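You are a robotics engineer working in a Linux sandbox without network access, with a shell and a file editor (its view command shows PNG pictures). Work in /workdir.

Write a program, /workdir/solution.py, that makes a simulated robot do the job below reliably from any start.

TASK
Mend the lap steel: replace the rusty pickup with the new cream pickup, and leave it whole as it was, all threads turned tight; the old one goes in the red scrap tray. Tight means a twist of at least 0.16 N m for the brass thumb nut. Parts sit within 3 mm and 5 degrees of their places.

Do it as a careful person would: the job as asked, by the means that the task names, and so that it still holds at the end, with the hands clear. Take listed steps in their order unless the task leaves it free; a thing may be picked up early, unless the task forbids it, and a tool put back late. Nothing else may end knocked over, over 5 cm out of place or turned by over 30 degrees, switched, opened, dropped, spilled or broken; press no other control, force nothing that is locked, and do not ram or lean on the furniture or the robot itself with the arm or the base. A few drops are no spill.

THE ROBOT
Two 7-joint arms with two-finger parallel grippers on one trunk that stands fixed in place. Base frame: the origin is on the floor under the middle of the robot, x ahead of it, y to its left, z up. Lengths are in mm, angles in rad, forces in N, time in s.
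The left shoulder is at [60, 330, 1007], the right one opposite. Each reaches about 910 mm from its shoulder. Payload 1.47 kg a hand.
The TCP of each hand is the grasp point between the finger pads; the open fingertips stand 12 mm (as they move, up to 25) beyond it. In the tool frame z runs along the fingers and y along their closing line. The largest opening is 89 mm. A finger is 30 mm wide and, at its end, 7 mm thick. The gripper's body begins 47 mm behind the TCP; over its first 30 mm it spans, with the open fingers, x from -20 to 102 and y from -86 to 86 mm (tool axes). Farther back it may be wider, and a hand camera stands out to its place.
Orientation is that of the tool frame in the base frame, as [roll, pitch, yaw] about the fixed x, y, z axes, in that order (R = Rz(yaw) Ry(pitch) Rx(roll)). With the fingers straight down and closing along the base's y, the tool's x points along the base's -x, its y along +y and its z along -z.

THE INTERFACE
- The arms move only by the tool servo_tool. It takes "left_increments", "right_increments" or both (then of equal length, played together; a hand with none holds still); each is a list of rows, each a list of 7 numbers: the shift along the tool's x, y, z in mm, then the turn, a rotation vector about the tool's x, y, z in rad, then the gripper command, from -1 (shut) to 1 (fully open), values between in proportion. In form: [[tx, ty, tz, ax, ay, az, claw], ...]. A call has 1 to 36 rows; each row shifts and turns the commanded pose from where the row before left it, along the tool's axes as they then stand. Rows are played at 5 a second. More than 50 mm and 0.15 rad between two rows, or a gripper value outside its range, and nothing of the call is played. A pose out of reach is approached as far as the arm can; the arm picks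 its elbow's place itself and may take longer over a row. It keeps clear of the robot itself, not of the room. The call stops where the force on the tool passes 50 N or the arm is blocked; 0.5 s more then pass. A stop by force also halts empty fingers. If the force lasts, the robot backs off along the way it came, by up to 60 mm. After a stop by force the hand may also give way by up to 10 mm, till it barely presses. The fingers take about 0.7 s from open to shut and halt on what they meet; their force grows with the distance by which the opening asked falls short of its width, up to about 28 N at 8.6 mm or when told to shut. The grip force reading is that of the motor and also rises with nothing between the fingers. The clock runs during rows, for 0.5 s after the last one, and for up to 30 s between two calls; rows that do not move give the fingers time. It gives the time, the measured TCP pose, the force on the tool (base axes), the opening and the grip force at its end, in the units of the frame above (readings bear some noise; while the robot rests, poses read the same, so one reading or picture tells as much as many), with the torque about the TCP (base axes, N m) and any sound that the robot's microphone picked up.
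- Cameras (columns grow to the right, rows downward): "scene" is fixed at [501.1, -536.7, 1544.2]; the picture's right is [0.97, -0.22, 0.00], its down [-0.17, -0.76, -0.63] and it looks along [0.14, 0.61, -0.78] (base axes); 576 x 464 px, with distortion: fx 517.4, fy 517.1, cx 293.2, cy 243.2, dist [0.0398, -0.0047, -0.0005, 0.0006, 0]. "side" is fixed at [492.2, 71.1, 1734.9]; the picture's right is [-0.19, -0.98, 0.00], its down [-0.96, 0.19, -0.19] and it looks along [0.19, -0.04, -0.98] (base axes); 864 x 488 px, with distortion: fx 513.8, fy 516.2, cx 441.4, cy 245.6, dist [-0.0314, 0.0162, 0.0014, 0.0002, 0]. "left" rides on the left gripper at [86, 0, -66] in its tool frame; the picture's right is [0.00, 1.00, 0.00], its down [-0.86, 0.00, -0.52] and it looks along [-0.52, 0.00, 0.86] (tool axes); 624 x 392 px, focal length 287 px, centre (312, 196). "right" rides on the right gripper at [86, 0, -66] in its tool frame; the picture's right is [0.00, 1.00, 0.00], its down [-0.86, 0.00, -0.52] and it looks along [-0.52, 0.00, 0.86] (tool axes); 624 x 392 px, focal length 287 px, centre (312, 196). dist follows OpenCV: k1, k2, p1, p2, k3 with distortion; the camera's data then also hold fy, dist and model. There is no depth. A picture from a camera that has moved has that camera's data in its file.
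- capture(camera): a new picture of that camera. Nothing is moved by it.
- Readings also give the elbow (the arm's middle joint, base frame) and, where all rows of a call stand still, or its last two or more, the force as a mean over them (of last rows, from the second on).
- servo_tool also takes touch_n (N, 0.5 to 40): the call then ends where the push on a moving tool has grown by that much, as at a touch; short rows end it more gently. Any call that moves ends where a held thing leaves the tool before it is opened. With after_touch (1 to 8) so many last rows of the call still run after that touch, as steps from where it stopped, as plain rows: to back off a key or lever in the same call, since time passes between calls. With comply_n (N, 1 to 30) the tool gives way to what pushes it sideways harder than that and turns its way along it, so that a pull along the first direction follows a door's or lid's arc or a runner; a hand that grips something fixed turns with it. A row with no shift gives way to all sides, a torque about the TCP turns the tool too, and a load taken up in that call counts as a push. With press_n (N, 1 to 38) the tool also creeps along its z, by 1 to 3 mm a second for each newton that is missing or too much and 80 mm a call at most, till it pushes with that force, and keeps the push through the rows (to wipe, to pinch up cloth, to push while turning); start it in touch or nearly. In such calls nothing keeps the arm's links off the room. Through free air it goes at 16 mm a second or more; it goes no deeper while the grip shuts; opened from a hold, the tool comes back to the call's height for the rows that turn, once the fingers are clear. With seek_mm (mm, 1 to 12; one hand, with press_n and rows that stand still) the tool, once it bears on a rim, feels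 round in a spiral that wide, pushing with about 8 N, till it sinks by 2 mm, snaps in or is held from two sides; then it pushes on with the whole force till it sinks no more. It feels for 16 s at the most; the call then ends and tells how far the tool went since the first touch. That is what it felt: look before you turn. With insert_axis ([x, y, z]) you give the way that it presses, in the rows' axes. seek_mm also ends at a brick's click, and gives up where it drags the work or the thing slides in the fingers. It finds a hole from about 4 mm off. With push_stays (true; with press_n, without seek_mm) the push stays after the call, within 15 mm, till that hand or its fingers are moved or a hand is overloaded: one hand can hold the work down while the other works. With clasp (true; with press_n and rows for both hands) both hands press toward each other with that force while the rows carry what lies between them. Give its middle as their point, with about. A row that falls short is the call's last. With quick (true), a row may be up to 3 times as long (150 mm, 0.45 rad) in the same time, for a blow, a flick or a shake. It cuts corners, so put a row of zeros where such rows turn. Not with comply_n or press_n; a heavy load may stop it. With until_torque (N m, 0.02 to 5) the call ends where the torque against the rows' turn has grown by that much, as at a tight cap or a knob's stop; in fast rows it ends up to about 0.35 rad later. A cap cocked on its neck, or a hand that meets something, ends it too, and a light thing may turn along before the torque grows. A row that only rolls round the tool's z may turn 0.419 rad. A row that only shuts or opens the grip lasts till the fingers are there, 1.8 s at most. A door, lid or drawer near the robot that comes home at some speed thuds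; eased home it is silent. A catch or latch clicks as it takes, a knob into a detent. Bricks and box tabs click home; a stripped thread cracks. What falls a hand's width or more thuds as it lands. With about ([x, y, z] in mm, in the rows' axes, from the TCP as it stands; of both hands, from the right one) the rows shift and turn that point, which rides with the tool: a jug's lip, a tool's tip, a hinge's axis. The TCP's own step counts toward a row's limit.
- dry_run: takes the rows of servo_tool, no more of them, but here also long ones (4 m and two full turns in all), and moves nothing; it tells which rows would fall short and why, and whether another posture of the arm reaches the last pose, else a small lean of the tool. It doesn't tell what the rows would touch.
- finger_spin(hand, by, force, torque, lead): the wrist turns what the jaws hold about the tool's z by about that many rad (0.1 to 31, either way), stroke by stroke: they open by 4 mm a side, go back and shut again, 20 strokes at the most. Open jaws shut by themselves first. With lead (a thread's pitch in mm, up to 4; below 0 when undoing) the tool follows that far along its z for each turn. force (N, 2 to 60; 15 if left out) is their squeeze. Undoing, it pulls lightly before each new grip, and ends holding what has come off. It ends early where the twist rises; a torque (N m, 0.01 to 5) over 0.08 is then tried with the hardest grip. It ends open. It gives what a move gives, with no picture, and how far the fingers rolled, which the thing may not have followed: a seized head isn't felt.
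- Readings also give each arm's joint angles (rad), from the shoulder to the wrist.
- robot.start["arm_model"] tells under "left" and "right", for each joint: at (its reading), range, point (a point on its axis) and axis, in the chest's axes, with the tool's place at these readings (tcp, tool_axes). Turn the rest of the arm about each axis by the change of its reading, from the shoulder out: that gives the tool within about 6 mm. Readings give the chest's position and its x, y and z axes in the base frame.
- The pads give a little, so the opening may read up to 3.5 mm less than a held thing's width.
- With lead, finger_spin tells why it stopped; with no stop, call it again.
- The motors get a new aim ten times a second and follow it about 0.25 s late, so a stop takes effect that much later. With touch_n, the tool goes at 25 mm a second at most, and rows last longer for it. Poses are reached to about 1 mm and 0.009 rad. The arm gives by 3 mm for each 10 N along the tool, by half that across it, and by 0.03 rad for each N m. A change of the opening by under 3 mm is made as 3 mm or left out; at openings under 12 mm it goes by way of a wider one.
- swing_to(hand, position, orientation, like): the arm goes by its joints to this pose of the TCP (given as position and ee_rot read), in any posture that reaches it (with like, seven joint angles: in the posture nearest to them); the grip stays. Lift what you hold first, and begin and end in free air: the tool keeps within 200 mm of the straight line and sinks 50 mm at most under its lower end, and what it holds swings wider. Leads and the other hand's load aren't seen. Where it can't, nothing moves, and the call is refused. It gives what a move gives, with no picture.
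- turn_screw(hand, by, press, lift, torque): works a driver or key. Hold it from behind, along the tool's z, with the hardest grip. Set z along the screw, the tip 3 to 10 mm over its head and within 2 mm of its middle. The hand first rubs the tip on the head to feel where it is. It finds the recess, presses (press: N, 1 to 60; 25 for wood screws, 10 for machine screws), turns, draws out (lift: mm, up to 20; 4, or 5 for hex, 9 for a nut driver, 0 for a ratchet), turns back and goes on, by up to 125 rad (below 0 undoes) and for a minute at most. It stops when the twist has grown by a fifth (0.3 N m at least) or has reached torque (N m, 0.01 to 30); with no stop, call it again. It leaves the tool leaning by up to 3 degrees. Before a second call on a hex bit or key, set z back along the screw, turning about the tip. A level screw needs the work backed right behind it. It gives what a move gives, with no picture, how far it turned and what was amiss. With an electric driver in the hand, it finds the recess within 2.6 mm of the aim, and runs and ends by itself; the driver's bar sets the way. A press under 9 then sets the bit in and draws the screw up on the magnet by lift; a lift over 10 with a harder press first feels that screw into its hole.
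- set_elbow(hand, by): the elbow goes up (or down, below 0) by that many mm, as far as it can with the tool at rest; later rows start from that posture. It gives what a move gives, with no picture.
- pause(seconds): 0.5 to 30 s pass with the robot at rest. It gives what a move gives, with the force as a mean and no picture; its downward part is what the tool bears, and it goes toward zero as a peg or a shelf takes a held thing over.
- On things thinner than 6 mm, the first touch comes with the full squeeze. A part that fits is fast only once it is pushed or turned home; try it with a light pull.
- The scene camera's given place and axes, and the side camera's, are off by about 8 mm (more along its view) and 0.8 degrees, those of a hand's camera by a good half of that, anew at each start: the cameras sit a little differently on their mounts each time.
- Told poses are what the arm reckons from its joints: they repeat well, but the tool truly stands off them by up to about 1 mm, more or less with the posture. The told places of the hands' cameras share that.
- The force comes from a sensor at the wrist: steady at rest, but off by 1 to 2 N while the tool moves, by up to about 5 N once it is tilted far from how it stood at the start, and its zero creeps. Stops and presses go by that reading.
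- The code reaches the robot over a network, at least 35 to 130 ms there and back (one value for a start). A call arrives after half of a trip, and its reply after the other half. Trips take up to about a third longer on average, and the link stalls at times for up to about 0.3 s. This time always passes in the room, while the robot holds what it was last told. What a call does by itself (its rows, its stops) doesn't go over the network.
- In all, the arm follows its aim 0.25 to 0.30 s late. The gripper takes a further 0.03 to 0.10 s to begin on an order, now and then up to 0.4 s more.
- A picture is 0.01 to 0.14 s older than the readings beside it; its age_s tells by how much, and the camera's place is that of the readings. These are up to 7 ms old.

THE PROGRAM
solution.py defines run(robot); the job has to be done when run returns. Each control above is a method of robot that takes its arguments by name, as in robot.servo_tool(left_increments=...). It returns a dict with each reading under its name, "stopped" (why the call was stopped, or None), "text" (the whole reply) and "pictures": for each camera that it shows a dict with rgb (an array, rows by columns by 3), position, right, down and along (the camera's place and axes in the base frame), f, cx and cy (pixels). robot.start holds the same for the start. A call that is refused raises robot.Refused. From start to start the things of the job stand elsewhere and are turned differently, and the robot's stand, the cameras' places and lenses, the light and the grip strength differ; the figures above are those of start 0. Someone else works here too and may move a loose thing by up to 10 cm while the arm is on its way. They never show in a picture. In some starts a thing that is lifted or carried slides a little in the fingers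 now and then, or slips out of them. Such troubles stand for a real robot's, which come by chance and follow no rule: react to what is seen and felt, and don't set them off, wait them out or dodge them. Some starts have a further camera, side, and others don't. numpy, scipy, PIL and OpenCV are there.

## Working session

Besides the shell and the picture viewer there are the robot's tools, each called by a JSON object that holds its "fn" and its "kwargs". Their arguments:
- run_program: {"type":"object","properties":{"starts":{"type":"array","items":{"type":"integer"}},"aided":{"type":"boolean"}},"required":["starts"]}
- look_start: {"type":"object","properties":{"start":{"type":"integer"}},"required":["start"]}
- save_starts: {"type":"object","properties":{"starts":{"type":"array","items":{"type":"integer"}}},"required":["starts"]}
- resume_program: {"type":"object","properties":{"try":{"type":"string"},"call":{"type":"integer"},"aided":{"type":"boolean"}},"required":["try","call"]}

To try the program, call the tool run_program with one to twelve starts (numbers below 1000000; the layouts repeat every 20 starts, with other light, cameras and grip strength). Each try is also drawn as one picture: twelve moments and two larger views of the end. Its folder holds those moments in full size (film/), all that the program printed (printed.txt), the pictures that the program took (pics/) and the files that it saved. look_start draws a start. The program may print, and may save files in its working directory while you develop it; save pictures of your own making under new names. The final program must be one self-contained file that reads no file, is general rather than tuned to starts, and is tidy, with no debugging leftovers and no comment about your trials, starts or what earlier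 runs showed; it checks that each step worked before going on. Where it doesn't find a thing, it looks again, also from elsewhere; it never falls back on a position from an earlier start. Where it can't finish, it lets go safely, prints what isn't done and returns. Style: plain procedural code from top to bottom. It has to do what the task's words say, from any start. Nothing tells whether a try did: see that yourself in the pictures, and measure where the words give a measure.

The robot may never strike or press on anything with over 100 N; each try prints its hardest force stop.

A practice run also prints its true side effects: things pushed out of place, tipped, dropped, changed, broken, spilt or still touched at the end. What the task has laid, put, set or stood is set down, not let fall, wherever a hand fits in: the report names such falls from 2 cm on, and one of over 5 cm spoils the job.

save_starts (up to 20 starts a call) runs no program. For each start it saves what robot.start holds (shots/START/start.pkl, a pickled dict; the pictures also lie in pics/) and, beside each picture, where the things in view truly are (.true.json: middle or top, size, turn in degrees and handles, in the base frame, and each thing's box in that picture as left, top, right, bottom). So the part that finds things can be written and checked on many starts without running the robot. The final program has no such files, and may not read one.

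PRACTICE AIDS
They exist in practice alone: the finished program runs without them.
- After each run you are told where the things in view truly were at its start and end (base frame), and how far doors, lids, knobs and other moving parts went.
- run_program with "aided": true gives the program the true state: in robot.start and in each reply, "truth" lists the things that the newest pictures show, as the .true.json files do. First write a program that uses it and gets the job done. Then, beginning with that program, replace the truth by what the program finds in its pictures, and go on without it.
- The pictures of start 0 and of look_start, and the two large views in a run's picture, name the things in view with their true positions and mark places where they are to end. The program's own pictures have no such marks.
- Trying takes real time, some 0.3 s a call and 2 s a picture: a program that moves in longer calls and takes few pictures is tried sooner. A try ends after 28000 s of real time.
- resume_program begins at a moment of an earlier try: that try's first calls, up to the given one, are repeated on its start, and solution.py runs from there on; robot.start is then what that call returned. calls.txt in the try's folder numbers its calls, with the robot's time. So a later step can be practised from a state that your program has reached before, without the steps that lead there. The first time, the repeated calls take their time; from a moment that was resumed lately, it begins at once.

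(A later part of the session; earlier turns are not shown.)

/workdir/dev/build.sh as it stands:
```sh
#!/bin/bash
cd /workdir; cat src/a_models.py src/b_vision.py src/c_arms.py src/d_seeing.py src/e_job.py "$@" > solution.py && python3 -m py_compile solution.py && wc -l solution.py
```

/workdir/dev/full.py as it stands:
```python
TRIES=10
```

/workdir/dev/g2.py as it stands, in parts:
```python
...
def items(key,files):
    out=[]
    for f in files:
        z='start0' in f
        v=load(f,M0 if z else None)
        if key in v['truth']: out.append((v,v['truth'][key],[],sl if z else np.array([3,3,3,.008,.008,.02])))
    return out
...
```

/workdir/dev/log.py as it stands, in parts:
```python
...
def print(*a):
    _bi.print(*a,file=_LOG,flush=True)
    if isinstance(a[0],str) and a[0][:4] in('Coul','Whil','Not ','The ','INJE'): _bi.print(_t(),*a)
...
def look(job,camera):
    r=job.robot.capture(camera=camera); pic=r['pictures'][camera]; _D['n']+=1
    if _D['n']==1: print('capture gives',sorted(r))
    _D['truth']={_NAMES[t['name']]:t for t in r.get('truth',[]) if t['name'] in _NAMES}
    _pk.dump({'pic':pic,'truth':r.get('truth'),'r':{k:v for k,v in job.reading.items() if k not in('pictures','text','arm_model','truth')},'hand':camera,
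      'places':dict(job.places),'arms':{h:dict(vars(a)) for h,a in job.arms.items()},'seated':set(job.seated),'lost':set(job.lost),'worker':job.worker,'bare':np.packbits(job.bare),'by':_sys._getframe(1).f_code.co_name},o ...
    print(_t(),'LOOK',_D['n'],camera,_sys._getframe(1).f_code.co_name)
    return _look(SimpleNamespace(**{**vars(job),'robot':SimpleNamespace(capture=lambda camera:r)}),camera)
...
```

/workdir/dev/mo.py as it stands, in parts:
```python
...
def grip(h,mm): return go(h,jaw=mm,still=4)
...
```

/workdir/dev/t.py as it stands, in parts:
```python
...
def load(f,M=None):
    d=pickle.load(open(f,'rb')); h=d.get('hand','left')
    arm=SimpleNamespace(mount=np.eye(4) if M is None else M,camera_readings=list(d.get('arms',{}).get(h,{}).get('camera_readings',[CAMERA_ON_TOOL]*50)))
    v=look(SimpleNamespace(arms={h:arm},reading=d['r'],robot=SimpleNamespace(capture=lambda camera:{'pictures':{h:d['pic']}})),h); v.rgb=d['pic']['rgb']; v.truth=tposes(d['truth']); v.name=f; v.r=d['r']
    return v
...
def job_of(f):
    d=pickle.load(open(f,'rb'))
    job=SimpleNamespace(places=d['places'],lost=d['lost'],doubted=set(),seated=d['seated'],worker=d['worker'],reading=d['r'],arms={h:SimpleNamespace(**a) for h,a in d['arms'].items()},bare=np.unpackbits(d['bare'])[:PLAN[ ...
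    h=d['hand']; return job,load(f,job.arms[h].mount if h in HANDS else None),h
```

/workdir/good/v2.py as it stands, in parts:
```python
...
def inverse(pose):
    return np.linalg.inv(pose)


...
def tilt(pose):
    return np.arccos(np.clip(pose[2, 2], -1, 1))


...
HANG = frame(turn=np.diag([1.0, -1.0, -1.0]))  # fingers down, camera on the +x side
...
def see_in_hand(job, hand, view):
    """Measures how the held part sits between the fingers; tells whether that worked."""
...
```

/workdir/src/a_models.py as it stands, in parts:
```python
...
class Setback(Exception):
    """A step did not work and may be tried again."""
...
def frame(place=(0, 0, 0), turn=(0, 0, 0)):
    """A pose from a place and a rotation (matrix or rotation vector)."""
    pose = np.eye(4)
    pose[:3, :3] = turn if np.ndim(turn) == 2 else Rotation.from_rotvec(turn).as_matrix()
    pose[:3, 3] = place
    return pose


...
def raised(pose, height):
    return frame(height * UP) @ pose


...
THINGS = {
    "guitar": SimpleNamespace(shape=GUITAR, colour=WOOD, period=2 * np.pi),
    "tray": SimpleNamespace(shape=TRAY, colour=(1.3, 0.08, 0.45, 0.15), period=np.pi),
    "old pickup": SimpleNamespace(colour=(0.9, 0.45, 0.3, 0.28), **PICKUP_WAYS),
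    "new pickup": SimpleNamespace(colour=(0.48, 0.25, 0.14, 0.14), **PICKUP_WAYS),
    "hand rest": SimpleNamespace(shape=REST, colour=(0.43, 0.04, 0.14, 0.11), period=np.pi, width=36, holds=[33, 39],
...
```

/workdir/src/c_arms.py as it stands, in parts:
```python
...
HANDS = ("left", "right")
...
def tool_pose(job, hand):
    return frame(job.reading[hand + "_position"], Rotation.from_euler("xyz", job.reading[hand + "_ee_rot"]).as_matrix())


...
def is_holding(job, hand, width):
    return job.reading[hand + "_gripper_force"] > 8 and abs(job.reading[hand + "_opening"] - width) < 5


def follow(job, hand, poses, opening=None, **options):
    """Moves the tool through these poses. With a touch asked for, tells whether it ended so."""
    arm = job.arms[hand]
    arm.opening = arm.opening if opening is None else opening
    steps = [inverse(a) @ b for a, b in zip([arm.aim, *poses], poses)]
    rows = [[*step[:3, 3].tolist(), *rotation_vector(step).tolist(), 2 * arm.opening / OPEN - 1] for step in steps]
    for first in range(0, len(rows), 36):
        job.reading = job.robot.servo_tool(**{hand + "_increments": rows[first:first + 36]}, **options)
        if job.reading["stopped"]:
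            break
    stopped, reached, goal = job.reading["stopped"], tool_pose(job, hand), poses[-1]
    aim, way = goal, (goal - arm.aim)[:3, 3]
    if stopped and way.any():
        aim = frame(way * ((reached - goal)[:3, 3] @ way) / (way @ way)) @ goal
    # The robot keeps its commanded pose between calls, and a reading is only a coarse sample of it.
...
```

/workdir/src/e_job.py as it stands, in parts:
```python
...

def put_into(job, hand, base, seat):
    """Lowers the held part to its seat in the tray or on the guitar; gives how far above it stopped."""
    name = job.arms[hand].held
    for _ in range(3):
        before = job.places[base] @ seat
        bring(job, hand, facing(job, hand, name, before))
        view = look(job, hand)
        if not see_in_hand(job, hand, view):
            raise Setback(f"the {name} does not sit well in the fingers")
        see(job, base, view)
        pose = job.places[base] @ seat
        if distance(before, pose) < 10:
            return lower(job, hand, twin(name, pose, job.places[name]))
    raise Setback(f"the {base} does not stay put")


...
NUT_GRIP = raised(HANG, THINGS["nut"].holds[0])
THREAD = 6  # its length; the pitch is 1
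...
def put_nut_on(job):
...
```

View /workdir/runs/059_start300/film.png

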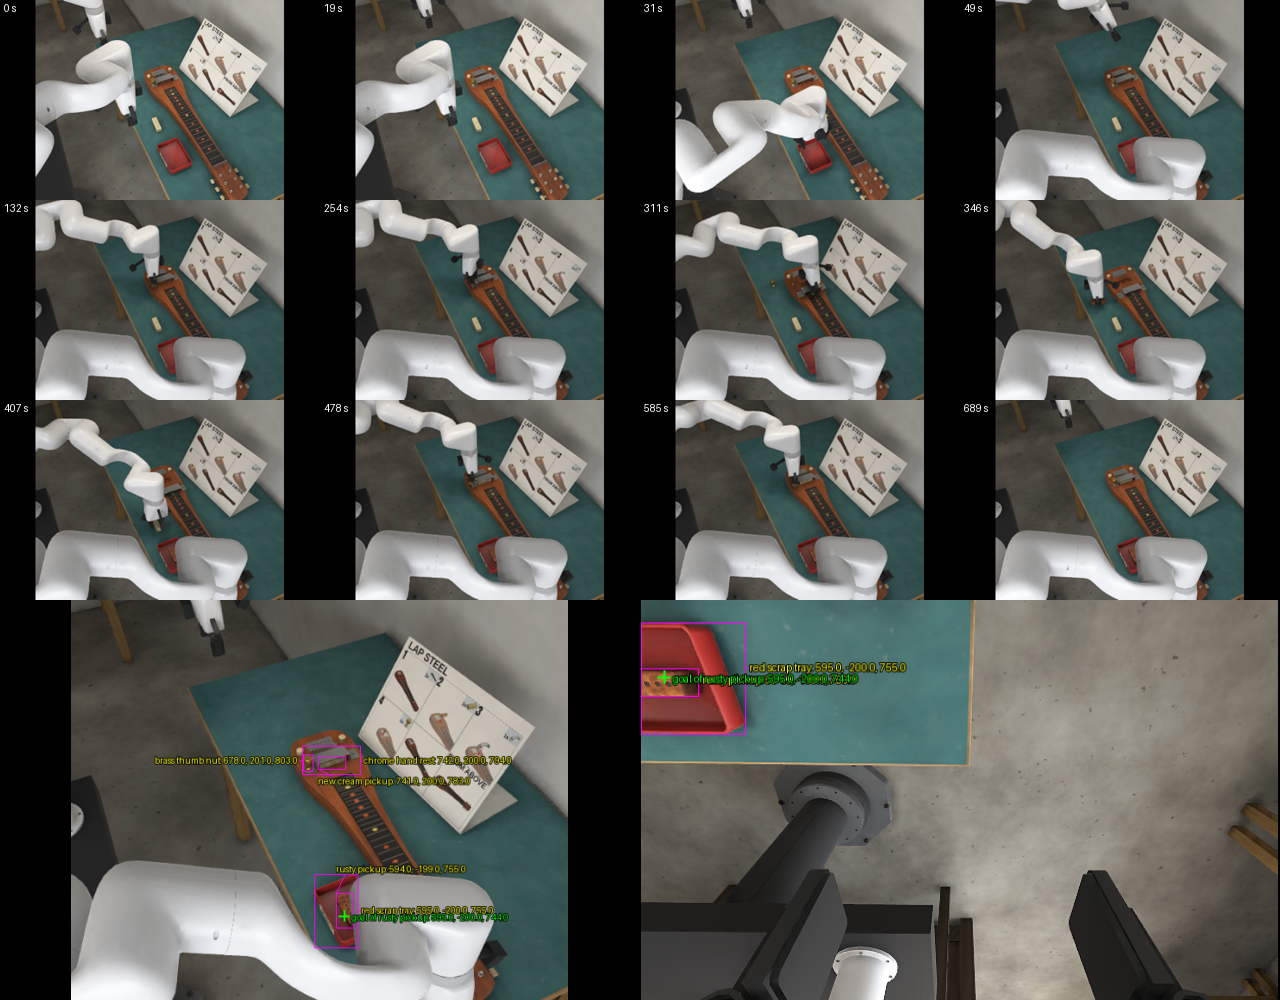

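```bash
cd /workdir/runs/059_start300; ls pics | grep png | tail -14; python3 - <<'EOF'
import cv2,glob,json,numpy as np
fs=sorted(glob.glob('pics/*left.png'))[-9:-3]
ims=[]
for f in fs:
    im=cv2.imread(f); j=json.load(open(f[:-4]+'.json')); print(f,np.round(j['position'],1),np.round(j['right'],2),np.round(j['along'],2))
    cv2.putText(im,f,(5,16),0,0.5,(0,255,255),1); ims.append(im)
cv2.imwrite('/workdir/v/m1.png',np.vstack([np.hstack(ims[i:i+2]) for i in (0,2,4)]))
EOF
cat /workdir/dev/mkresume.py
```

```text
171_left.png
174_left.png
180_left.png
184_left.png
189_left.png
192_left.png
194_left.png
199_left.png
207_left.png
211_left.png
215_left.png
219_left.png
222_left.png
230_left.png
pics/192_left.png [748.7 190.4 916. ] [-0.2  -0.98  0.  ] [-0.51  0.1  -0.86]
pics/194_left.png [740.5 186.7 948.1] [-0.21 -0.98  0.  ] [-0.35  0.07 -0.93]
pics/199_left.png [682.6 121.  926.1] [-0.94 -0.32 -0.15] [-0.01  0.46 -0.89]
pics/207_left.png [763.2 182.9 945.3] [-0.2  -0.98 -0.01] [-0.5   0.11 -0.86]
pics/211_left.png [592.1 206.8 904.1] [0.07 1.   0.  ] [ 0.52 -0.03 -0.85]
pics/215_left.png [593.7 222.  903.2] [0.25 0.97 0.01] [ 0.51 -0.12 -0.85]
# usage: mkresume.py pNNN.pkl first_step  -> dev/_resume.py
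import sys,pickle,base64,zlib
d=pickle.load(open(sys.argv[1],'rb'))
st={k:d[k] for k in('places','arms','seated','lost','worker','bare')}
blob=base64.b64encode(zlib.compress(pickle.dumps(st))).decode()
open('/workdir/dev/_resume.py','w').write(f'''
import base64 as _b64, zlib as _zl
def begin(robot):
    st=_pk.loads(_zl.decompress(_b64.b64decode("{blob}")))
    job=SimpleNamespace(robot=robot,reading=robot.pause(seconds=0.5),arms={{h:SimpleNamespace(**a) for h,a in st['arms'].items()}},worker=st['worker'],places=st['places'],lost=st['lost'],doubted=set(),seated=st['seated'],bare=np.unpackbits(st['bare'])[:PLAN[...,0].size].reshape(PLAN.shape[:2])>0)
    for k,v in globals().get('_EXTRA',{{}}).items(): setattr(job,k,v)
    _D['job']=job; return job
STEPS=STEPS[{sys.argv[2]}:]
''')
```

View /workdir/v/m1.png

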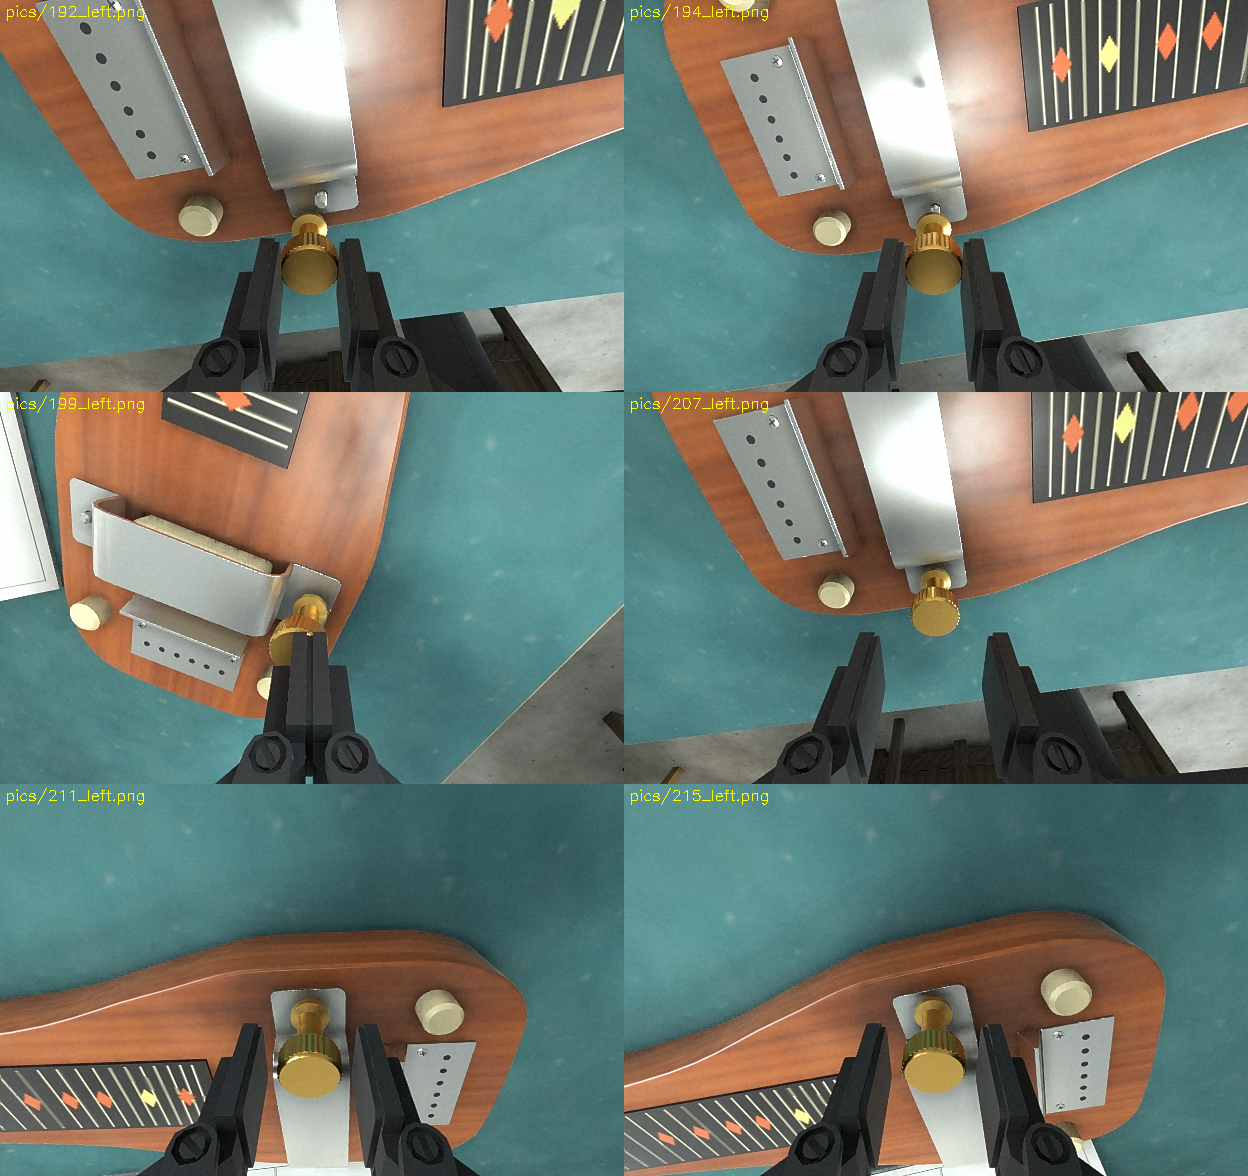

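```bash
cd /workdir; cat > solution.py <<'EOF'
def run(robot):
    r=robot.start
    print({k:v for k,v in r.items() if k.startswith('left') or k=='stopped'})
    print([(j['range']) for j in r['arm_model']['left']['joints']] if 'arm_model' in r and 'joints' in r['arm_model']['left'] else r.get('arm_model',{}).get('left'))
    r=robot.finger_spin(hand='left',force=25,by=3,lead=1,torque=0.24)
    print(r['text'])
EOF
```

```text
(no output)
```

{"fn": "resume_program", "kwargs": {"try": "059_start300", "call": 174, "aided": true}}

```text
start 300: the program ran to its end; ended at 501 s after 1 calls; force stops 0; side effects: none; picture: runs/060_start300/film.png
truly, at the start (base frame, mm): new cream pickup middle [594.0, -16.0, 751.0], turned 176.0 degrees; chrome hand rest middle [735.0, 200.0, 794.0], turned -90.0 degrees; brass thumb nut middle [671.0, 200.0, 803.0], turned -90.0 degrees; rusty pickup middle [735.0, 200.0, 783.0], turned -90.0 degrees; scrap top [595.0, -200.0, 744.0], turned -90.0 degrees; red scrap tray middle [595.0, -200.0, 755.0], turned -90.0 degrees; lap steel guitar middle [735.0, -81.0, 768.0], turned -90.0 degrees
truly, at the end (base frame, mm): new cream pickup middle [741.0, 200.0, 783.0], turned -91.0 degrees; chrome hand rest middle [742.0, 200.0, 794.0], turned -90.0 degrees; brass thumb nut middle [677.0, 201.0, 809.0], turned 40.0 degrees; rusty pickup middle [594.0, -199.0, 755.0], turned 0.0 degrees; scrap top [595.0, -200.0, 744.0], turned -90.0 degrees; lap steel guitar middle [738.0, -81.0, 768.0], turned -91.0 degrees; leaflet middle [995.0, 100.0, 873.0], turned -81.0 degrees; red scrap tray middle [595.0, -200.0, 755.0], turned -90.0 degrees
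{'stopped': "stopped in row 12 (left hand): the force on the tool changed by as much as was asked; the commanded pose now lies on the row's line, as far along as the tool got", 'left_position': [668.3, 201.2, 848.6], 'left_ee_rot': [3.136, -0.171, -0.211], 'left_ft_force': [-0.9, -0.1, -0.3], 'left_moment': [0.04, -0.08, 0.01], 'left_opening': 23.6, 'left_gripper_force': 27.7, 'left_joint angles': [0.145, 0.52, 0.072, 1.738, -0.044, 0.716, 0.023], 'left_elbow': [247.8, 299.0, 1235.0], "left joints allow a turn about the tool's z of": [3.665, -3.665]}
{'at': [1.2699, -0.43755, -1.04057, 2.01935, -0.38275, 1.36904, -2.78694], 'range': [[-3.05433, 3.05433], [-2.02458, 2.05949], [-3.05433, 3.05433], [-0.05236, 3.15905], [-3.05433, 3.05433], [-1.65806, 3.10669], [-3.05433, 3.05433]], 'point': [[60.0, 330.0, 0.0], [60.0, 330.0, 0.0], [23.2, 448.6, 265.4], [73.6, 439.0, 276.7], [411.9, 344.9, 278.7], [411.9, 344.9, 278.7], [483.3, 318.6, 181.7]], 'axis': [[0.0, 0.0, -1.0], [0.9551, 0.2963, 0.0], [0.1255, -0.4046, -0.9058], [0.2515, 0.8962, -0.3655], [-0.9192, 0.3395, 0.1998], [0.3465, 0.938, 0.0004], [-0.0007, -0.0002, 1.0]], 'slides': [False, False, False, False, False, False, False], 'tcp': [483.4, 318.6, 31.9], 'tool_axes': [[-1.0, -0.0008, -0.0007], [-0.0008, 1.0, 0.0002], [0.0007, 0.0002, -1.0]]}
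t: 501.1
left_position: [665.9, 200.7, 852.5]
left_ee_rot: [-2.993, -0.087, -1.251]
left_ft_force: [-1.2, 0.2, 0.2]
left_mean force: [-1.0, -0.84, 1.55]
left_moment: [-0.03, -0.1, -0.01]
left_opening: 0.0
left_gripper_force: 22.3
left_joint angles: [-0.019, 0.52, 0.264, 1.744, -0.195, 0.728, -0.909]
left_elbow: [250.1, 319.9, 1236.0]
right_position: [560.3, -511.6, 1007.3]
right_ee_rot: [-3.136, 0.007, 0.001]
right_ft_force: [0.8, 0.4, -0.9]
right_mean force: [0.67, 0.41, -0.76]
right_moment: [-0.07, 0.1, 0.0]
right_opening: 88.4
right_gripper_force: 0.0
right_joint angles: [-0.354, 0.195, 0.005, 1.681, 0.0, 1.272, -0.351]
right_elbow: [162.0, -367.0, 1284.0]
chest position: [0.0, -0.1, 1007.0]
chest axes: [[1.0, 0.0, 0.0], [0.0, 1.0, 0.0], [0.0, 0.0, 1.0]]
fingers rolled: 1.047
strokes: 2
stopped: the grip shut on nothing
```

```bash
cd /workdir; cp good/v2.py solution.py; cat > dev/an5.py <<'EOF'
exec(open('/workdir/dev/t.py').read())
import re
out=[]
for run in sorted(sum([glob.glob(f'/workdir/runs/{r}_*') for r in ('035','036','046','048','049','050','052','058')],[])):
    try: log=open(run+'/log.txt').read()
    except: continue
    for m in re.finditer(r'LOOK (\d+) (\w+) put_into\n\s+(?:fit|NO ) nut',log):
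        try: job,v,h=job_of(f'{run}/p{int(m[1]):03d}.pkl')
        except Exception as e: continue
        ok=see_in_hand(job,h,v); g=job.arms[h].grip
        foot=inverse(g)[:3,3]
        out.append((run[14:],ok,tilt(g@HANG),*foot))
for o in sorted(out,key=lambda o:-np.hypot(o[3],o[4]))[:14]: print(o[0],o[1],np.round(o[2:],3))
print()
for o in sorted(out,key=lambda o:-o[2])[:10]: print(o[0],o[1],np.round(o[2],3),np.round(o[3:],1))
a=np.array([o[2:] for o in out]); print(len(a),np.percentile(a[:,0],[50,80,90]),np.percentile(np.hypot(a[:,1],a[:,2]),[50,80,90]))
EOF
python3 dev/an5.py
```

```text
048_start232 True [ 0.01  4.21 -0.24 44.35]
048_start239 True [ 0.02 -1.29 -0.31 49.66]
052_start250 True [ 0.02 -1.25  0.38 52.64]
048_start236 True [ 0.01 -0.76  0.76 48.78]
035_start89 True [ 0.02 -0.8   0.64 50.67]
052_start253 True [ 0.02 -0.88  0.49 49.39]
046_start227 True [ 0.01  0.96 -0.09 48.91]
049_start246 True [ 0.01 -0.89  0.01 50.  ]
052_start248 True [ 0.01 -0.82 -0.32 49.71]
058_start1088 True [ 0.01 -0.82  0.23 49.18]
046_start224 True [ 0.01 -0.83  0.19 49.53]
052_start257 True [ 0.02 -0.83 -0.01 49.73]
046_start226 True [ 0.    0.53  0.64 50.33]
049_start243 True [ 0.02 -0.79  0.21 53.94]

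049_start242 True 0.025 [-0.2  0.1 48.7]
048_start239 True 0.024 [-1.3 -0.3 49.7]
046_start220 True 0.023 [-0.4  0.4 49.4]
052_start250 True 0.023 [-1.3  0.4 52.6]
052_start257 True 0.021 [-0.8 -0.  49.7]
035_start89 True 0.02 [-0.8  0.6 50.7]
049_start230 True 0.02 [-0.   0.1 48.5]
049_start240 True 0.019 [-0.2 -0.1 48.7]
052_start254 True 0.018 [-0.3  0.1 49.6]
052_start253 True 0.017 [-0.9  0.5 49.4]
55 [0.01 0.02 0.02] [0.41 0.84 0.99]
```

```bash
cd /workdir; python3 - <<'EOF'
p='src/c_arms.py'; s=open(p).read()
old='''    arm = job.arms[hand]
    arm.aim = tool_pose(job, hand)
    arm.opening = 0 if is_holding(job, hand, THINGS["nut"].width) else job.reading[hand + "_opening"]
    return job.reading["stopped"]
'''
new='''    arm, width, opening = job.arms[hand], THINGS["nut"].width, job.reading[hand + "_opening"]
    arm.aim, arm.opening = tool_pose(job, hand), 0 if is_holding(job, hand, width) else opening
    if opening < width - 5:
        raise Setback("the fingers lost the nut")
    return job.reading["stopped"]
'''
assert old in s; open(p,'w').write(s.replace(old,new))
p='src/e_job.py'; s=open(p).read()
old='''def put_into(job, hand, base, seat):'''
new='''def runs_true(grip):
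    """Whether a part so held turns about its own axis when the wrist rolls."""
    return tilt(grip @ HANG) < 0.05 and np.linalg.norm(inverse(grip)[:2, 3]) < 2.5


def put_into(job, hand, base, seat):'''
assert old in s; s=s.replace(old,new)
old='''        if not see_in_hand(job, hand, view):
            raise Setback(f"the {name} does not sit well in the fingers")
'''
new='''        if not see_in_hand(job, hand, view) or (name == "nut" and not runs_true(job.arms[hand].grip)):
            raise Setback(f"the {name} does not sit well in the fingers")
'''
assert old in s; s=s.replace(old,new); open(p,'w').write(s)
EOF
dev/build.sh dev/log.py dev/full.py; cat dev/slide.py
```

```text
1578 solution.py

# ======== DEV: deliberate slides in the fingers ========
_S={'left':5,'rng':None,'blind':False}
_follow3=follow
def _rng(job):
    if _S['rng'] is None: _S['rng']=np.random.default_rng(int(job.robot.start['pictures']['scene']['rgb'].sum())+globals().get('_SEED',0))
    return _S['rng']
def _quiet(job,hand,poses,opening=None):
    arm=job.arms[hand]; h=arm.held; arm.held=None
    try: _follow(job,hand,poses,opening)
    finally: arm.held=h
def follow(job,hand,poses,opening=None,**o):
    who=_sys._getframe(1).f_code.co_name; arm=job.arms[hand]; rng=_rng(job)
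    if who=='move': who=_sys._getframe(2).f_code.co_name
    if who=='<genexpr>': who='lift' if not getattr(_sys._getframe(2),'f_locals',{}).get('_') else 'relift'
    name=arm.held
    if who=='lift' and _S['left'] and rng.random()<_PS.get(name,0):
        _S['left']-=1
        d=rng.uniform(0.3,0.9)*{'hand rest':15.5,'nut':11}.get(name,9.5); th=0
        if rng.random()<0.4: th=rng.uniform(-0.2,0.2); d*=0.4
        _S['blind']=rng.random()<0.6
        print('INJECT slide',name,'d %.1f th %.2f'%(d,th),'unseen' if _S['blind'] else '')
        _quiet(job,hand,[arm.aim]*4,wide_of(arm.width))
        _quiet(job,hand,way_between(job,hand,arm.aim,raised(arm.aim,d)@frame(turn=(0,th,0)),5))
        _quiet(job,hand,[arm.aim]*5,0)
        poses=way_between(job,hand,arm.aim,poses[-1],3)
    elif who=='carry' and _S['left'] and rng.random()<_PC.get(name,0):
        hm=height_map(job,name)
        ks=[k for k in range(1,len(poses)) if headroom(hm,corners(name,poses[k-1]@inverse(arm.grip)))<11]
        if ks:
            _S['left']-=1; k=int(rng.choice(ks))
            if _follow(job,hand,poses[:k],**o): return True
            print('INJECT sink',name,_d(job.places[name]))
            _quiet(job,hand,[arm.aim]*2,arm.width+5)
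            _quiet(job,hand,[arm.aim]*4,0)
            poses=poses[k:]
    try: return _follow(job,hand,poses,opening,**o)
    finally:
        r=job.reading
        if r['stopped'] or who in('holds_twist','set_jaws','carry','lift'):
            print(_t(),who,hand,np.array(r[hand+'_position']),'F',np.array(r[hand+'_ft_force']),'M',r[hand+'_moment'],'op',r[hand+'_opening'],r[hand+'_gripper_force'],(r['stopped'] or '')[:40 if 'touch_n' in o and 'as was asked' in (r['stopped'] or '') else 300])
_sih=see_in_hand
def see_in_hand(job,hand,view):
    who=_sys._getframe(1).f_code.co_name; arm=job.arms[hand]
    if _S['blind'] and who=='lift':
        _S['blind']=False; return False
    g=arm.grip; r=_sih(job,hand,view); t=_D['truth'].get(arm.held); p=job.places[arm.held]
    print(_t(),'INHAND',who,arm.held,r,'change',_d(g@inverse(arm.grip)),'err',t and np.round(middle(arm.held,p)-t['centre'],1),'tilt %.0f'%np.degrees(tilt(p)),t and t['tilt'])
    return r
_PS={'nut':0.3,'hand rest':0.75,'new pickup':0.3,'old pickup':0.6}
_PC={'nut':0.1,'hand rest':0.3,'new pickup':0.15,'old pickup':0.15}
TRIES=7
```

{"fn": "run_program", "kwargs": {"starts": [300,311], "aided": true}}

```text
start 300: the program ran to its end; ended at 745 s after 240 calls; force stops 0; side effects: none; picture: runs/061_start300/film.png
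truly, at the start (base frame, mm): new cream pickup middle [594.0, -16.0, 751.0], turned 176.0 degrees; chrome hand rest middle [735.0, 200.0, 794.0], turned -90.0 degrees; brass thumb nut middle [671.0, 200.0, 803.0], turned -90.0 degrees; rusty pickup middle [735.0, 200.0, 783.0], turned -90.0 degrees; scrap top [595.0, -200.0, 744.0], turned -90.0 degrees; red scrap tray middle [595.0, -200.0, 755.0], turned -90.0 degrees; lap steel guitar middle [735.0, -81.0, 768.0], turned -90.0 degrees
truly, at the end (base frame, mm): new cream pickup middle [736.0, 201.0, 783.0], turned -90.0 degrees; chrome hand rest middle [736.0, 201.0, 794.0], turned -90.0 degrees; brass thumb nut middle [671.0, 201.0, 803.0], turned -116.0 degrees; rusty pickup middle [596.0, -198.0, 755.0], turned 0.0 degrees; scrap top [595.0, -200.0, 744.0], turned -90.0 degrees; red scrap tray middle [595.0, -200.0, 755.0], turned -90.0 degrees
  387 Could not yet fit the new pickup: the new pickup slipped from the fingers.
  437 Could not yet fit the new pickup: the new pickup slipped from the fingers.
  741 The lap steel is mended.

start 311: the program ran to its end; ended at 639 s after 184 calls; force stops 0; side effects: none; picture: runs/061_start311/film.png
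truly, at the start (base frame, mm): new cream pickup middle [574.0, -128.0, 751.0], turned -173.0 degrees; chrome hand rest middle [735.0, 100.0, 794.0], turned -90.0 degrees; brass thumb nut middle [671.0, 100.0, 803.0], turned -90.0 degrees; rusty pickup middle [735.0, 100.0, 783.0], turned -90.0 degrees; scrap top [595.0, -300.0, 744.0], turned -90.0 degrees; red scrap tray middle [595.0, -300.0, 755.0], turned -90.0 degrees; lap steel guitar middle [735.0, -182.0, 768.0], turned -90.0 degrees
truly, at the end (base frame, mm): new cream pickup middle [735.0, 100.0, 783.0], turned -90.0 degrees; chrome hand rest middle [736.0, 99.0, 794.0], turned -90.0 degrees; brass thumb nut middle [671.0, 99.0, 803.0], turned -122.0 degrees; rusty pickup middle [596.0, -298.0, 755.0], turned 0.0 degrees; scrap top [595.0, -300.0, 744.0], turned -90.0 degrees; red scrap tray middle [595.0, -300.0, 755.0], turned -90.0 degrees
  635 The lap steel is mended.
```

```bash
cd /workdir; grep -n "put_into" runs/061_start300/log.txt | tail -1; n=$(grep "LOOK.*put_into" runs/061_start300/log.txt | tail -1 | awk '{print $3}'); python3 dev/mkresume.py runs/061_start300/p$(printf %03d $n).pkl 6; cat > dev/_r2.py <<'EOF'
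_first=[1]
def _go(job):
    if _first:
        _first.pop()
        for h in HANDS: job.arms[h].aim=tool_pose(job,h)
        job.arms['left'].grip=NUT_GRIP@frame(turn=(0,-0.17,0))
        job.places['nut']=job.arms['left'].aim@inverse(job.arms['left'].grip)
        see_in_hand(job,'left',look(job,'left'))
        print('GRIP',tilt(job.arms['left'].grip@HANG),inverse(job.arms['left'].grip)[:3,3])
        put_into(job,'left','guitar',raised(THINGS['nut'].seat,THREAD))
        print('While testing: no setback')
        job.arms['left'].held=None
    put_nut_on(job)
STEPS=(("screw the nut tight",_go),)
EOF
dev/build.sh dev/log.py dev/full.py dev/_resume.py dev/_r2.py
```

```text
299:  563 LOOK 56 left put_into
1600 solution.py
```

{"fn": "resume_program", "kwargs": {"try": "059_start300", "call": 171, "aided": true}}

```text
start 300: the program ran to its end; ended at 700 s after 48 calls; force stops 0; side effects: none; picture: runs/062_start300/film.png
truly, at the start (base frame, mm): new cream pickup middle [594.0, -16.0, 751.0], turned 176.0 degrees; chrome hand rest middle [735.0, 200.0, 794.0], turned -90.0 degrees; brass thumb nut middle [671.0, 200.0, 803.0], turned -90.0 degrees; rusty pickup middle [735.0, 200.0, 783.0], turned -90.0 degrees; scrap top [595.0, -200.0, 744.0], turned -90.0 degrees; red scrap tray middle [595.0, -200.0, 755.0], turned -90.0 degrees; lap steel guitar middle [735.0, -81.0, 768.0], turned -90.0 degrees
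truly, at the end (base frame, mm): new cream pickup middle [735.0, 200.0, 783.0], turned -90.0 degrees; chrome hand rest middle [735.0, 200.0, 794.0], turned -90.0 degrees; brass thumb nut middle [671.0, 200.0, 803.0], turned 65.0 degrees; rusty pickup middle [594.0, -199.0, 755.0], turned 0.0 degrees; scrap top [595.0, -200.0, 744.0], turned -90.0 degrees; red scrap tray middle [595.0, -200.0, 755.0], turned -90.0 degrees
  482 Could not yet screw the nut tight: the nut does not sit well in the fingers.
  697 The lap steel is mended.
```

```bash
cd /workdir; cut -c1-200 runs/062_start300/log.txt | head -70
```

```text
  481 STEP screw the nut tight
capture gives ['pictures', 'stopped', 'taken', 'text', 'truth']
  481 LOOK 1 left _go
       NO  nut [686.2 197.2 819.2  -0.3 -19.5 -12.1] moved 2.6 sup 0.28 merit -29 marks -1.00 col -1.00 | true [672.0, 201.0, 809.0] 89.0 1
       NO  nut [684.9 197.6 817.2  -0.3 -18.9 -12.1] moved 3.7 sup 0.33 merit -21 marks -1.00 col -1.00 | true [672.0, 201.0, 809.0] 89.0 1
       NO  nut [676.5 199.7 811.1  -0.5  -7.2 -12.1] moved 12.6 sup 0.55 merit 5 marks -1.00 col -1.00 | true [672.0, 201.0, 809.0] 89.0 1
GRIP 0.17000000000000035 [ 8.4 -0.  48.8]
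  482 carry left [671.7 200.3 864.1] F [-0.9 -0.1 -0.7] Mz -0.01 op 23.6 28.2 j7 0.0  
  482 LOOK 2 left put_into
       NO  nut [671.6 202.6 815.8  -0.3  -0.2 -12.2] moved 2.7 sup 0.38 merit -16 marks -1.00 col -1.00 | true [662.0, 202.0, 803.0] 88.0 19
       NO  nut [671.4 199.7 811.2  -0.3   0.4 -12.2] moved 3.7 sup 0.36 merit -18 marks -1.00 col -1.00 | true [662.0, 202.0, 803.0] 88.0 19
       NO  nut [663.8 201.9 808.7  -0.2   9.  -12.2] moved 10.3 sup 0.57 merit 8 marks -1.00 col -1.00 | true [662.0, 202.0, 803.0] 88.0 19
Could not yet screw the nut tight: the nut does not sit well in the fingers.
  488 carry left [587.4 197.5 829.2] F [-0.3  0.2 -0.7] Mz 0.0 op 23.6 27.3 j7 0.0  
  488 LOOK 3 left put_on_table
       NO  nut [588.3 197.5 777.4  -0.2   0.4 -14.1] moved 2.6 sup 0.25 merit -33 marks -1.00 col -1.00 | true [578.0, 200.0, 768.0] 86.0 19
       NO  nut [586.5 197.4 776.   -0.2   0.9 -14.1] moved 3.6 sup 0.37 merit -17 marks -1.00 col -1.00 | true [578.0, 200.0, 768.0] 86.0 19
       fit nut [565.3 203.1 764.9   0.    6.5 -14.1] moved 26.8 sup 0.73 merit 28 marks -1.00 col 0.88 | true [578.0, 200.0, 768.0] 86.0 19
  493 LOWER nut gap -6.7 aside [ 0.3 -0.5]
  495 set_jaws left [601.6 194.1 800. ] F [-0.3  0.1 -0.2] Mz -0.01 op 40.8 0.1 j7 0.0  
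  496 LOOK 4 left release
       fit nut [592.3 196.2 739.5   0.    0.1 -14.1] moved 5.1 sup 0.98 merit 60 marks -1.00 col 0.78 | true [593.0, 196.0, 740.0] 87.0 0
  501 HOME left 4.5s [603.3, 194.0, 840.2] [0.168, 0.476, 0.087, 1.77, -0.044, 0.948, 0.028] -> [-0.33, 0.187, -0.017, 1.698, 0.003, 1.257, -0.347]
  501 SQUARE left nut [  0.    0.   49.5 180.    0.    0. ]
  501 SQUARE right nut None
  505 LOOK 5 left approach
       fit nut [592.4 196.1 739.2   0.    0.1 -14. ] moved 0.3 sup 0.97 merit 62 marks -1.00 col 0.78 | true [593.0, 196.0, 740.0] 87.0 0
  510 set_jaws left [591.5 195.7 788.4] F [-0.4  0.2  0.4] Mz -0.02 op 23.6 27.2 j7 0.1  
  511 LOOK 6 left lift
       NO  nut [592.  195.9 752.8   0.2   0.  -14.4] moved 0.3 sup 0.29 merit -26 marks -1.00 col -1.00 | true [593.0, 195.0, 743.0] 87.0 1
       fit nut [591.8 194.9 743.2  -0.3   0.9 -14.4] moved 9.9 sup 0.98 merit 49 marks -1.00 col 0.81 | true [593.0, 195.0, 743.0] 87.0 1
       fit nut [591.5 194.9 743.   -0.6   1.3 -14.4] moved 10.1 sup 1.00 merit 51 marks -1.00 col 0.81 | true [593.0, 195.0, 743.0] 87.0 1
  517 carry left [670.2 201.7 860.3] F [-0.7  0.2 -0.8] Mz -0.02 op 23.6 27.7 j7 0.1  
  517 LOOK 7 left put_into
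       fit nut [671.2 200.9 800.9  -0.2  -0.  -11.9] moved 0.1 sup 0.98 merit 49 marks -1.00 col 0.83 | true [672.0, 201.0, 801.0] 89.0 1
       fit nut [671.1 200.9 800.8  -0.5  -0.  -11.8] moved 0.2 sup 1.00 merit 51 marks -1.00 col 0.83 | true [672.0, 201.0, 801.0] 89.0 1
       fit nut [671.  200.9 800.7  -0.7  -0.  -11.9] moved 0.4 sup 0.98 merit 50 marks -1.00 col 0.83 | true [672.0, 201.0, 801.0] 89.0 1
       fit guitar [735.2 199.9 782.4   0.   -0.2  -0.1] moved 0.7 sup 1.00 merit 525 marks 1.00 col 0.71 
  521 lower left [669.9 200.7 848.9] F [-0.7  0.4 -0.4] Mz 0.0 op 23.6 28.4 j7 0.1 stopped in row 10 (left hand): the force on the tool changed 
  521 LOWER nut gap -0.8 aside [-0.2  0.6]
  529 SPIN {'by': 3, 'lead': 1, 'torque': 0.24} [672.  200.  848.5 179.2   1.4 176.3] 3.002 op 35.5 None
  529 LOOK 8 left centre_on_nut
       fit guitar [736.2 200.5 781.9   0.1  -0.2  -0.1] moved 1.4 sup 0.93 merit 464 marks 0.98 col 0.91 
       fit nut [672.4 200.4 789.2   0.   -0.3  -0.1] moved 0.5 sup 1.00 merit 86 marks -1.00 col 0.87 | true [671.0, 200.0, 789.0] -82.0 0
  591 SPIN {'by': 31, 'lead': 1, 'torque': 0.24} [671.5 200.5 836.4 179.4  -0.3 165.7] 15.882 op 35.5 None
  591 LOOK 9 left centre_on_nut
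       fit guitar [735.9 200.8 782.1   0.2  -0.2  -0.1] moved 0.5 sup 0.93 merit 463 marks 1.00 col 0.89 
       fit nut [672.1 200.8 786.9   0.   -0.3  -0.1] moved 0.2 sup 0.94 merit 86 marks -1.00 col 0.87 | true [671.0, 201.0, 787.0] 87.0 0
  652 SPIN {'by': 31, 'lead': 1, 'torque': 0.24} [671.3 200.1 833.7 179.1  -0.3 175. ] 15.533 op 35.5 None
  652 LOOK 10 left centre_on_nut
       fit guitar [736.1 200.7 781.9   0.2  -0.2  -0.1] moved 0.3 sup 0.92 merit 444 marks 0.97 col 0.90 
       fit nut [672.2 200.6 784.2  -0.1  -0.4  -0.1] moved 0.2 sup 0.96 merit 88 marks -1.00 col 0.87 | true [671.0, 200.0, 784.0] -84.0 0
  687 SPIN {'by': 31, 'lead': 1, 'torque': 0.24} [671.8 200.8 831.9 179.6  -0.1  24.5] 3.578 op 35.5 the twist at the wrist rose to the torque asked for
  687 LOOK 11 left centre_on_nut
       fit guitar [735.4 199.8 782.6  -0.1  -0.1  -0. ] moved 1.3 sup 0.93 merit 423 marks 0.78 col 0.67 
       fit nut [671.3 199.9 784.3  -0.2  -0.1  -0. ] moved 0.2 sup 0.84 merit 67 marks -1.00 col 0.77 | true [671.0, 200.0, 784.0] 66.0 0
  690 set_jaws left [670.8 200.1 833.9] F [-3.1  0.7  0. ] Mz -0.08 op 24.0 28.2 j7 0.6  
  691 holds_twist left [670.9 200.1 833.9] F [-3.9  1.6  0.1] Mz 0.26 op 24.0 27.9 j7 0.6  
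  693 set_jaws left [671.1 199.7 834.2] F [-0.7  0.3 -0.3] Mz -0.02 op 40.8 0.0 j7 0.6  
  697 LOOK 12 left look_at
       fit guitar [735.3 200.3 782.2  -0.2  -0.1   0. ] moved 0.6 sup 0.99 merit 605 marks 0.96 col 0.73 
       fit nut [671.4 200.2 784.   -0.2  -0.1   0. ] moved 0.2 sup 0.84 merit 40 marks -1.00 col 0.77 | true [671.0, 200.0, 784.0] 65.0 0
       fit guitar [735.3 200.3 782.1  -0.3  -0.1   0. ] moved 0.1 sup 0.99 merit 607 marks 0.97 col 0.73 
       fit hand rest [735.5 200.  782.   -0.2  -0.1   0.3] moved 0.4 sup 0.98 merit 193 marks -1.00 col 0.98 | true [735.0, 200.0, 782.0] -90.0 0
The lap steel is mended.
  697 STEP clear the hands
  700 HOME left 3.9s [721.7, 199.8, 896.2] [0.175, 0.81, 0.037, 1.063, -0.028, 1.269, 0.009] -> [-0.333, 0.194, -0.012, 1.686, -0.002, 1.267, -0.344]
  700 STEP clear the hands
```

```bash
cd /workdir; sed -i 's/(0,-0.17,0)/(0,0.17,0)/' dev/_r2.py; dev/build.sh dev/log.py dev/full.py dev/_resume.py dev/_r2.py
```

```text
1600 solution.py
```

{"fn": "resume_program", "kwargs": {"try": "059_start300", "call": 171, "aided": true}}

```text
start 300: the program ran to its end; ended at 732 s after 50 calls; force stops 0; side effects: none; picture: runs/063_start300/film.png
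truly, at the start (base frame, mm): new cream pickup middle [594.0, -16.0, 751.0], turned 176.0 degrees; chrome hand rest middle [735.0, 200.0, 794.0], turned -90.0 degrees; brass thumb nut middle [671.0, 200.0, 803.0], turned -90.0 degrees; rusty pickup middle [735.0, 200.0, 783.0], turned -90.0 degrees; scrap top [595.0, -200.0, 744.0], turned -90.0 degrees; red scrap tray middle [595.0, -200.0, 755.0], turned -90.0 degrees; lap steel guitar middle [735.0, -81.0, 768.0], turned -90.0 degrees
truly, at the end (base frame, mm): new cream pickup middle [735.0, 200.0, 783.0], turned -90.0 degrees; chrome hand rest middle [735.0, 201.0, 794.0], turned -90.0 degrees; brass thumb nut middle [671.0, 201.0, 803.0], turned 67.0 degrees; rusty pickup middle [594.0, -199.0, 755.0], turned 0.0 degrees; scrap top [595.0, -200.0, 744.0], turned -90.0 degrees; red scrap tray middle [595.0, -200.0, 755.0], turned -90.0 degrees
  482 Could not yet screw the nut tight: the nut does not sit well in the fingers.
  727 The lap steel is mended.
```

```bash
cd /workdir; cut -c1-200 runs/063_start300/log.txt | head -28
```

```text
  481 STEP screw the nut tight
capture gives ['pictures', 'stopped', 'taken', 'text', 'truth']
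  481 LOOK 1 left _go
       NO  nut [669.2 202.  817.7  -0.3  -0.1 -12.2] moved 1.2 sup 0.27 merit -22 marks -1.00 col -1.00 | true [672.0, 201.0, 809.0] 89.0 1
       fit nut [670.8 201.2 807.6  -0.2  -0.2 -12.2] moved 11.0 sup 0.96 merit 41 marks -1.00 col 0.86 | true [672.0, 201.0, 809.0] 89.0 1
       fit nut [671.7 201.  809.2  -0.3   0.2 -12.2] moved 9.7 sup 0.98 merit 44 marks -1.00 col 0.85 | true [672.0, 201.0, 809.0] 89.0 1
GRIP 0.1688499547418642 [-7.7 -0.2 59.7]
  482 carry left [669.  200.  861.3] F [-0.4  0.3 -0.9] Mz -0.02 op 23.6 28.1 j7 0.0  
  482 LOOK 2 left put_into
       fit nut [671.8 199.4 801.4  -0.2  -0.2 -12.2] moved 0.2 sup 0.98 merit 43 marks -1.00 col 0.85 | true [673.0, 199.0, 803.0] 89.0 1
       fit nut [671.8 199.4 801.4  -0.2  -0.4 -12.2] moved 0.2 sup 1.00 merit 45 marks -1.00 col 0.85 | true [673.0, 199.0, 803.0] 89.0 1
       fit nut [672.2 199.3 801.9  -0.2  -0.5 -12.2] moved 0.9 sup 1.00 merit 46 marks -1.00 col 0.84 | true [673.0, 199.0, 803.0] 89.0 1
Could not yet screw the nut tight: the nut does not sit well in the fingers.
  487 carry left [586.  198.6 840.2] F [-0.6  0.  -0.9] Mz 0.0 op 23.6 28.2 j7 0.0  
  487 LOOK 3 left put_on_table
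       fit nut [587.4 198.3 779.9   0.2   0.7 -14.1] moved 0.1 sup 1.00 merit 44 marks -1.00 col 0.85 | true [588.0, 198.0, 782.0] 87.0 1
       fit nut [587.4 198.3 780.    0.2   0.8 -14.1] moved 0.1 sup 1.00 merit 44 marks -1.00 col 0.84 | true [588.0, 198.0, 782.0] 87.0 1
       fit nut [587.2 198.4 779.7   0.3   0.8 -14.1] moved 0.4 sup 1.00 merit 44 marks -1.00 col 0.85 | true [588.0, 198.0, 782.0] 87.0 1
  493 lower left [584.4 198.7 798.5] F [-0.5  0.2 -0.3] Mz -0.01 op 23.6 28.1 j7 0.0 stopped in row 13 (left hand): the force on the tool changed 
  493 LOWER nut gap -1.6 aside [ 0. -0.]
  495 set_jaws left [584.4 198.7 798.5] F [-0.4  0.2 -0.3] Mz -0.01 op 40.8 0.1 j7 0.0  
  497 LOOK 4 left release
       fit nut [588.8 197.7 739.8   0.    0.  -14.2] moved 1.6 sup 0.93 merit 49 marks -1.00 col 0.78 | true [588.0, 198.0, 740.0] 87.0 0
  503 HOME left 6.1s [577.6, 200.0, 838.0] [0.154, 0.283, 0.093, 2.138, -0.042, 0.548, 0.028] -> [-0.335, 0.192, -0.017, 1.688, 0.005, 1.265, -0.349]
  503 SQUARE left nut [  0.    0.   49.5 180.    0.    0. ]
  503 SQUARE right nut None
  507 LOOK 5 left approach
       fit nut [588.4 197.7 739.5   0.    0.  -14. ] moved 0.5 sup 0.98 merit 63 marks -1.00 col 0.78 | true [588.0, 198.0, 740.0] 87.0 0
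```

```bash
cd /workdir; dev/build.sh; awk 'length>120{print FILENAME": "FNR}' solution.py; cp solution.py good/v3.py; rm -rf good/src_v3; cp -r src good/src_v3
```

```text
1499 solution.py
```

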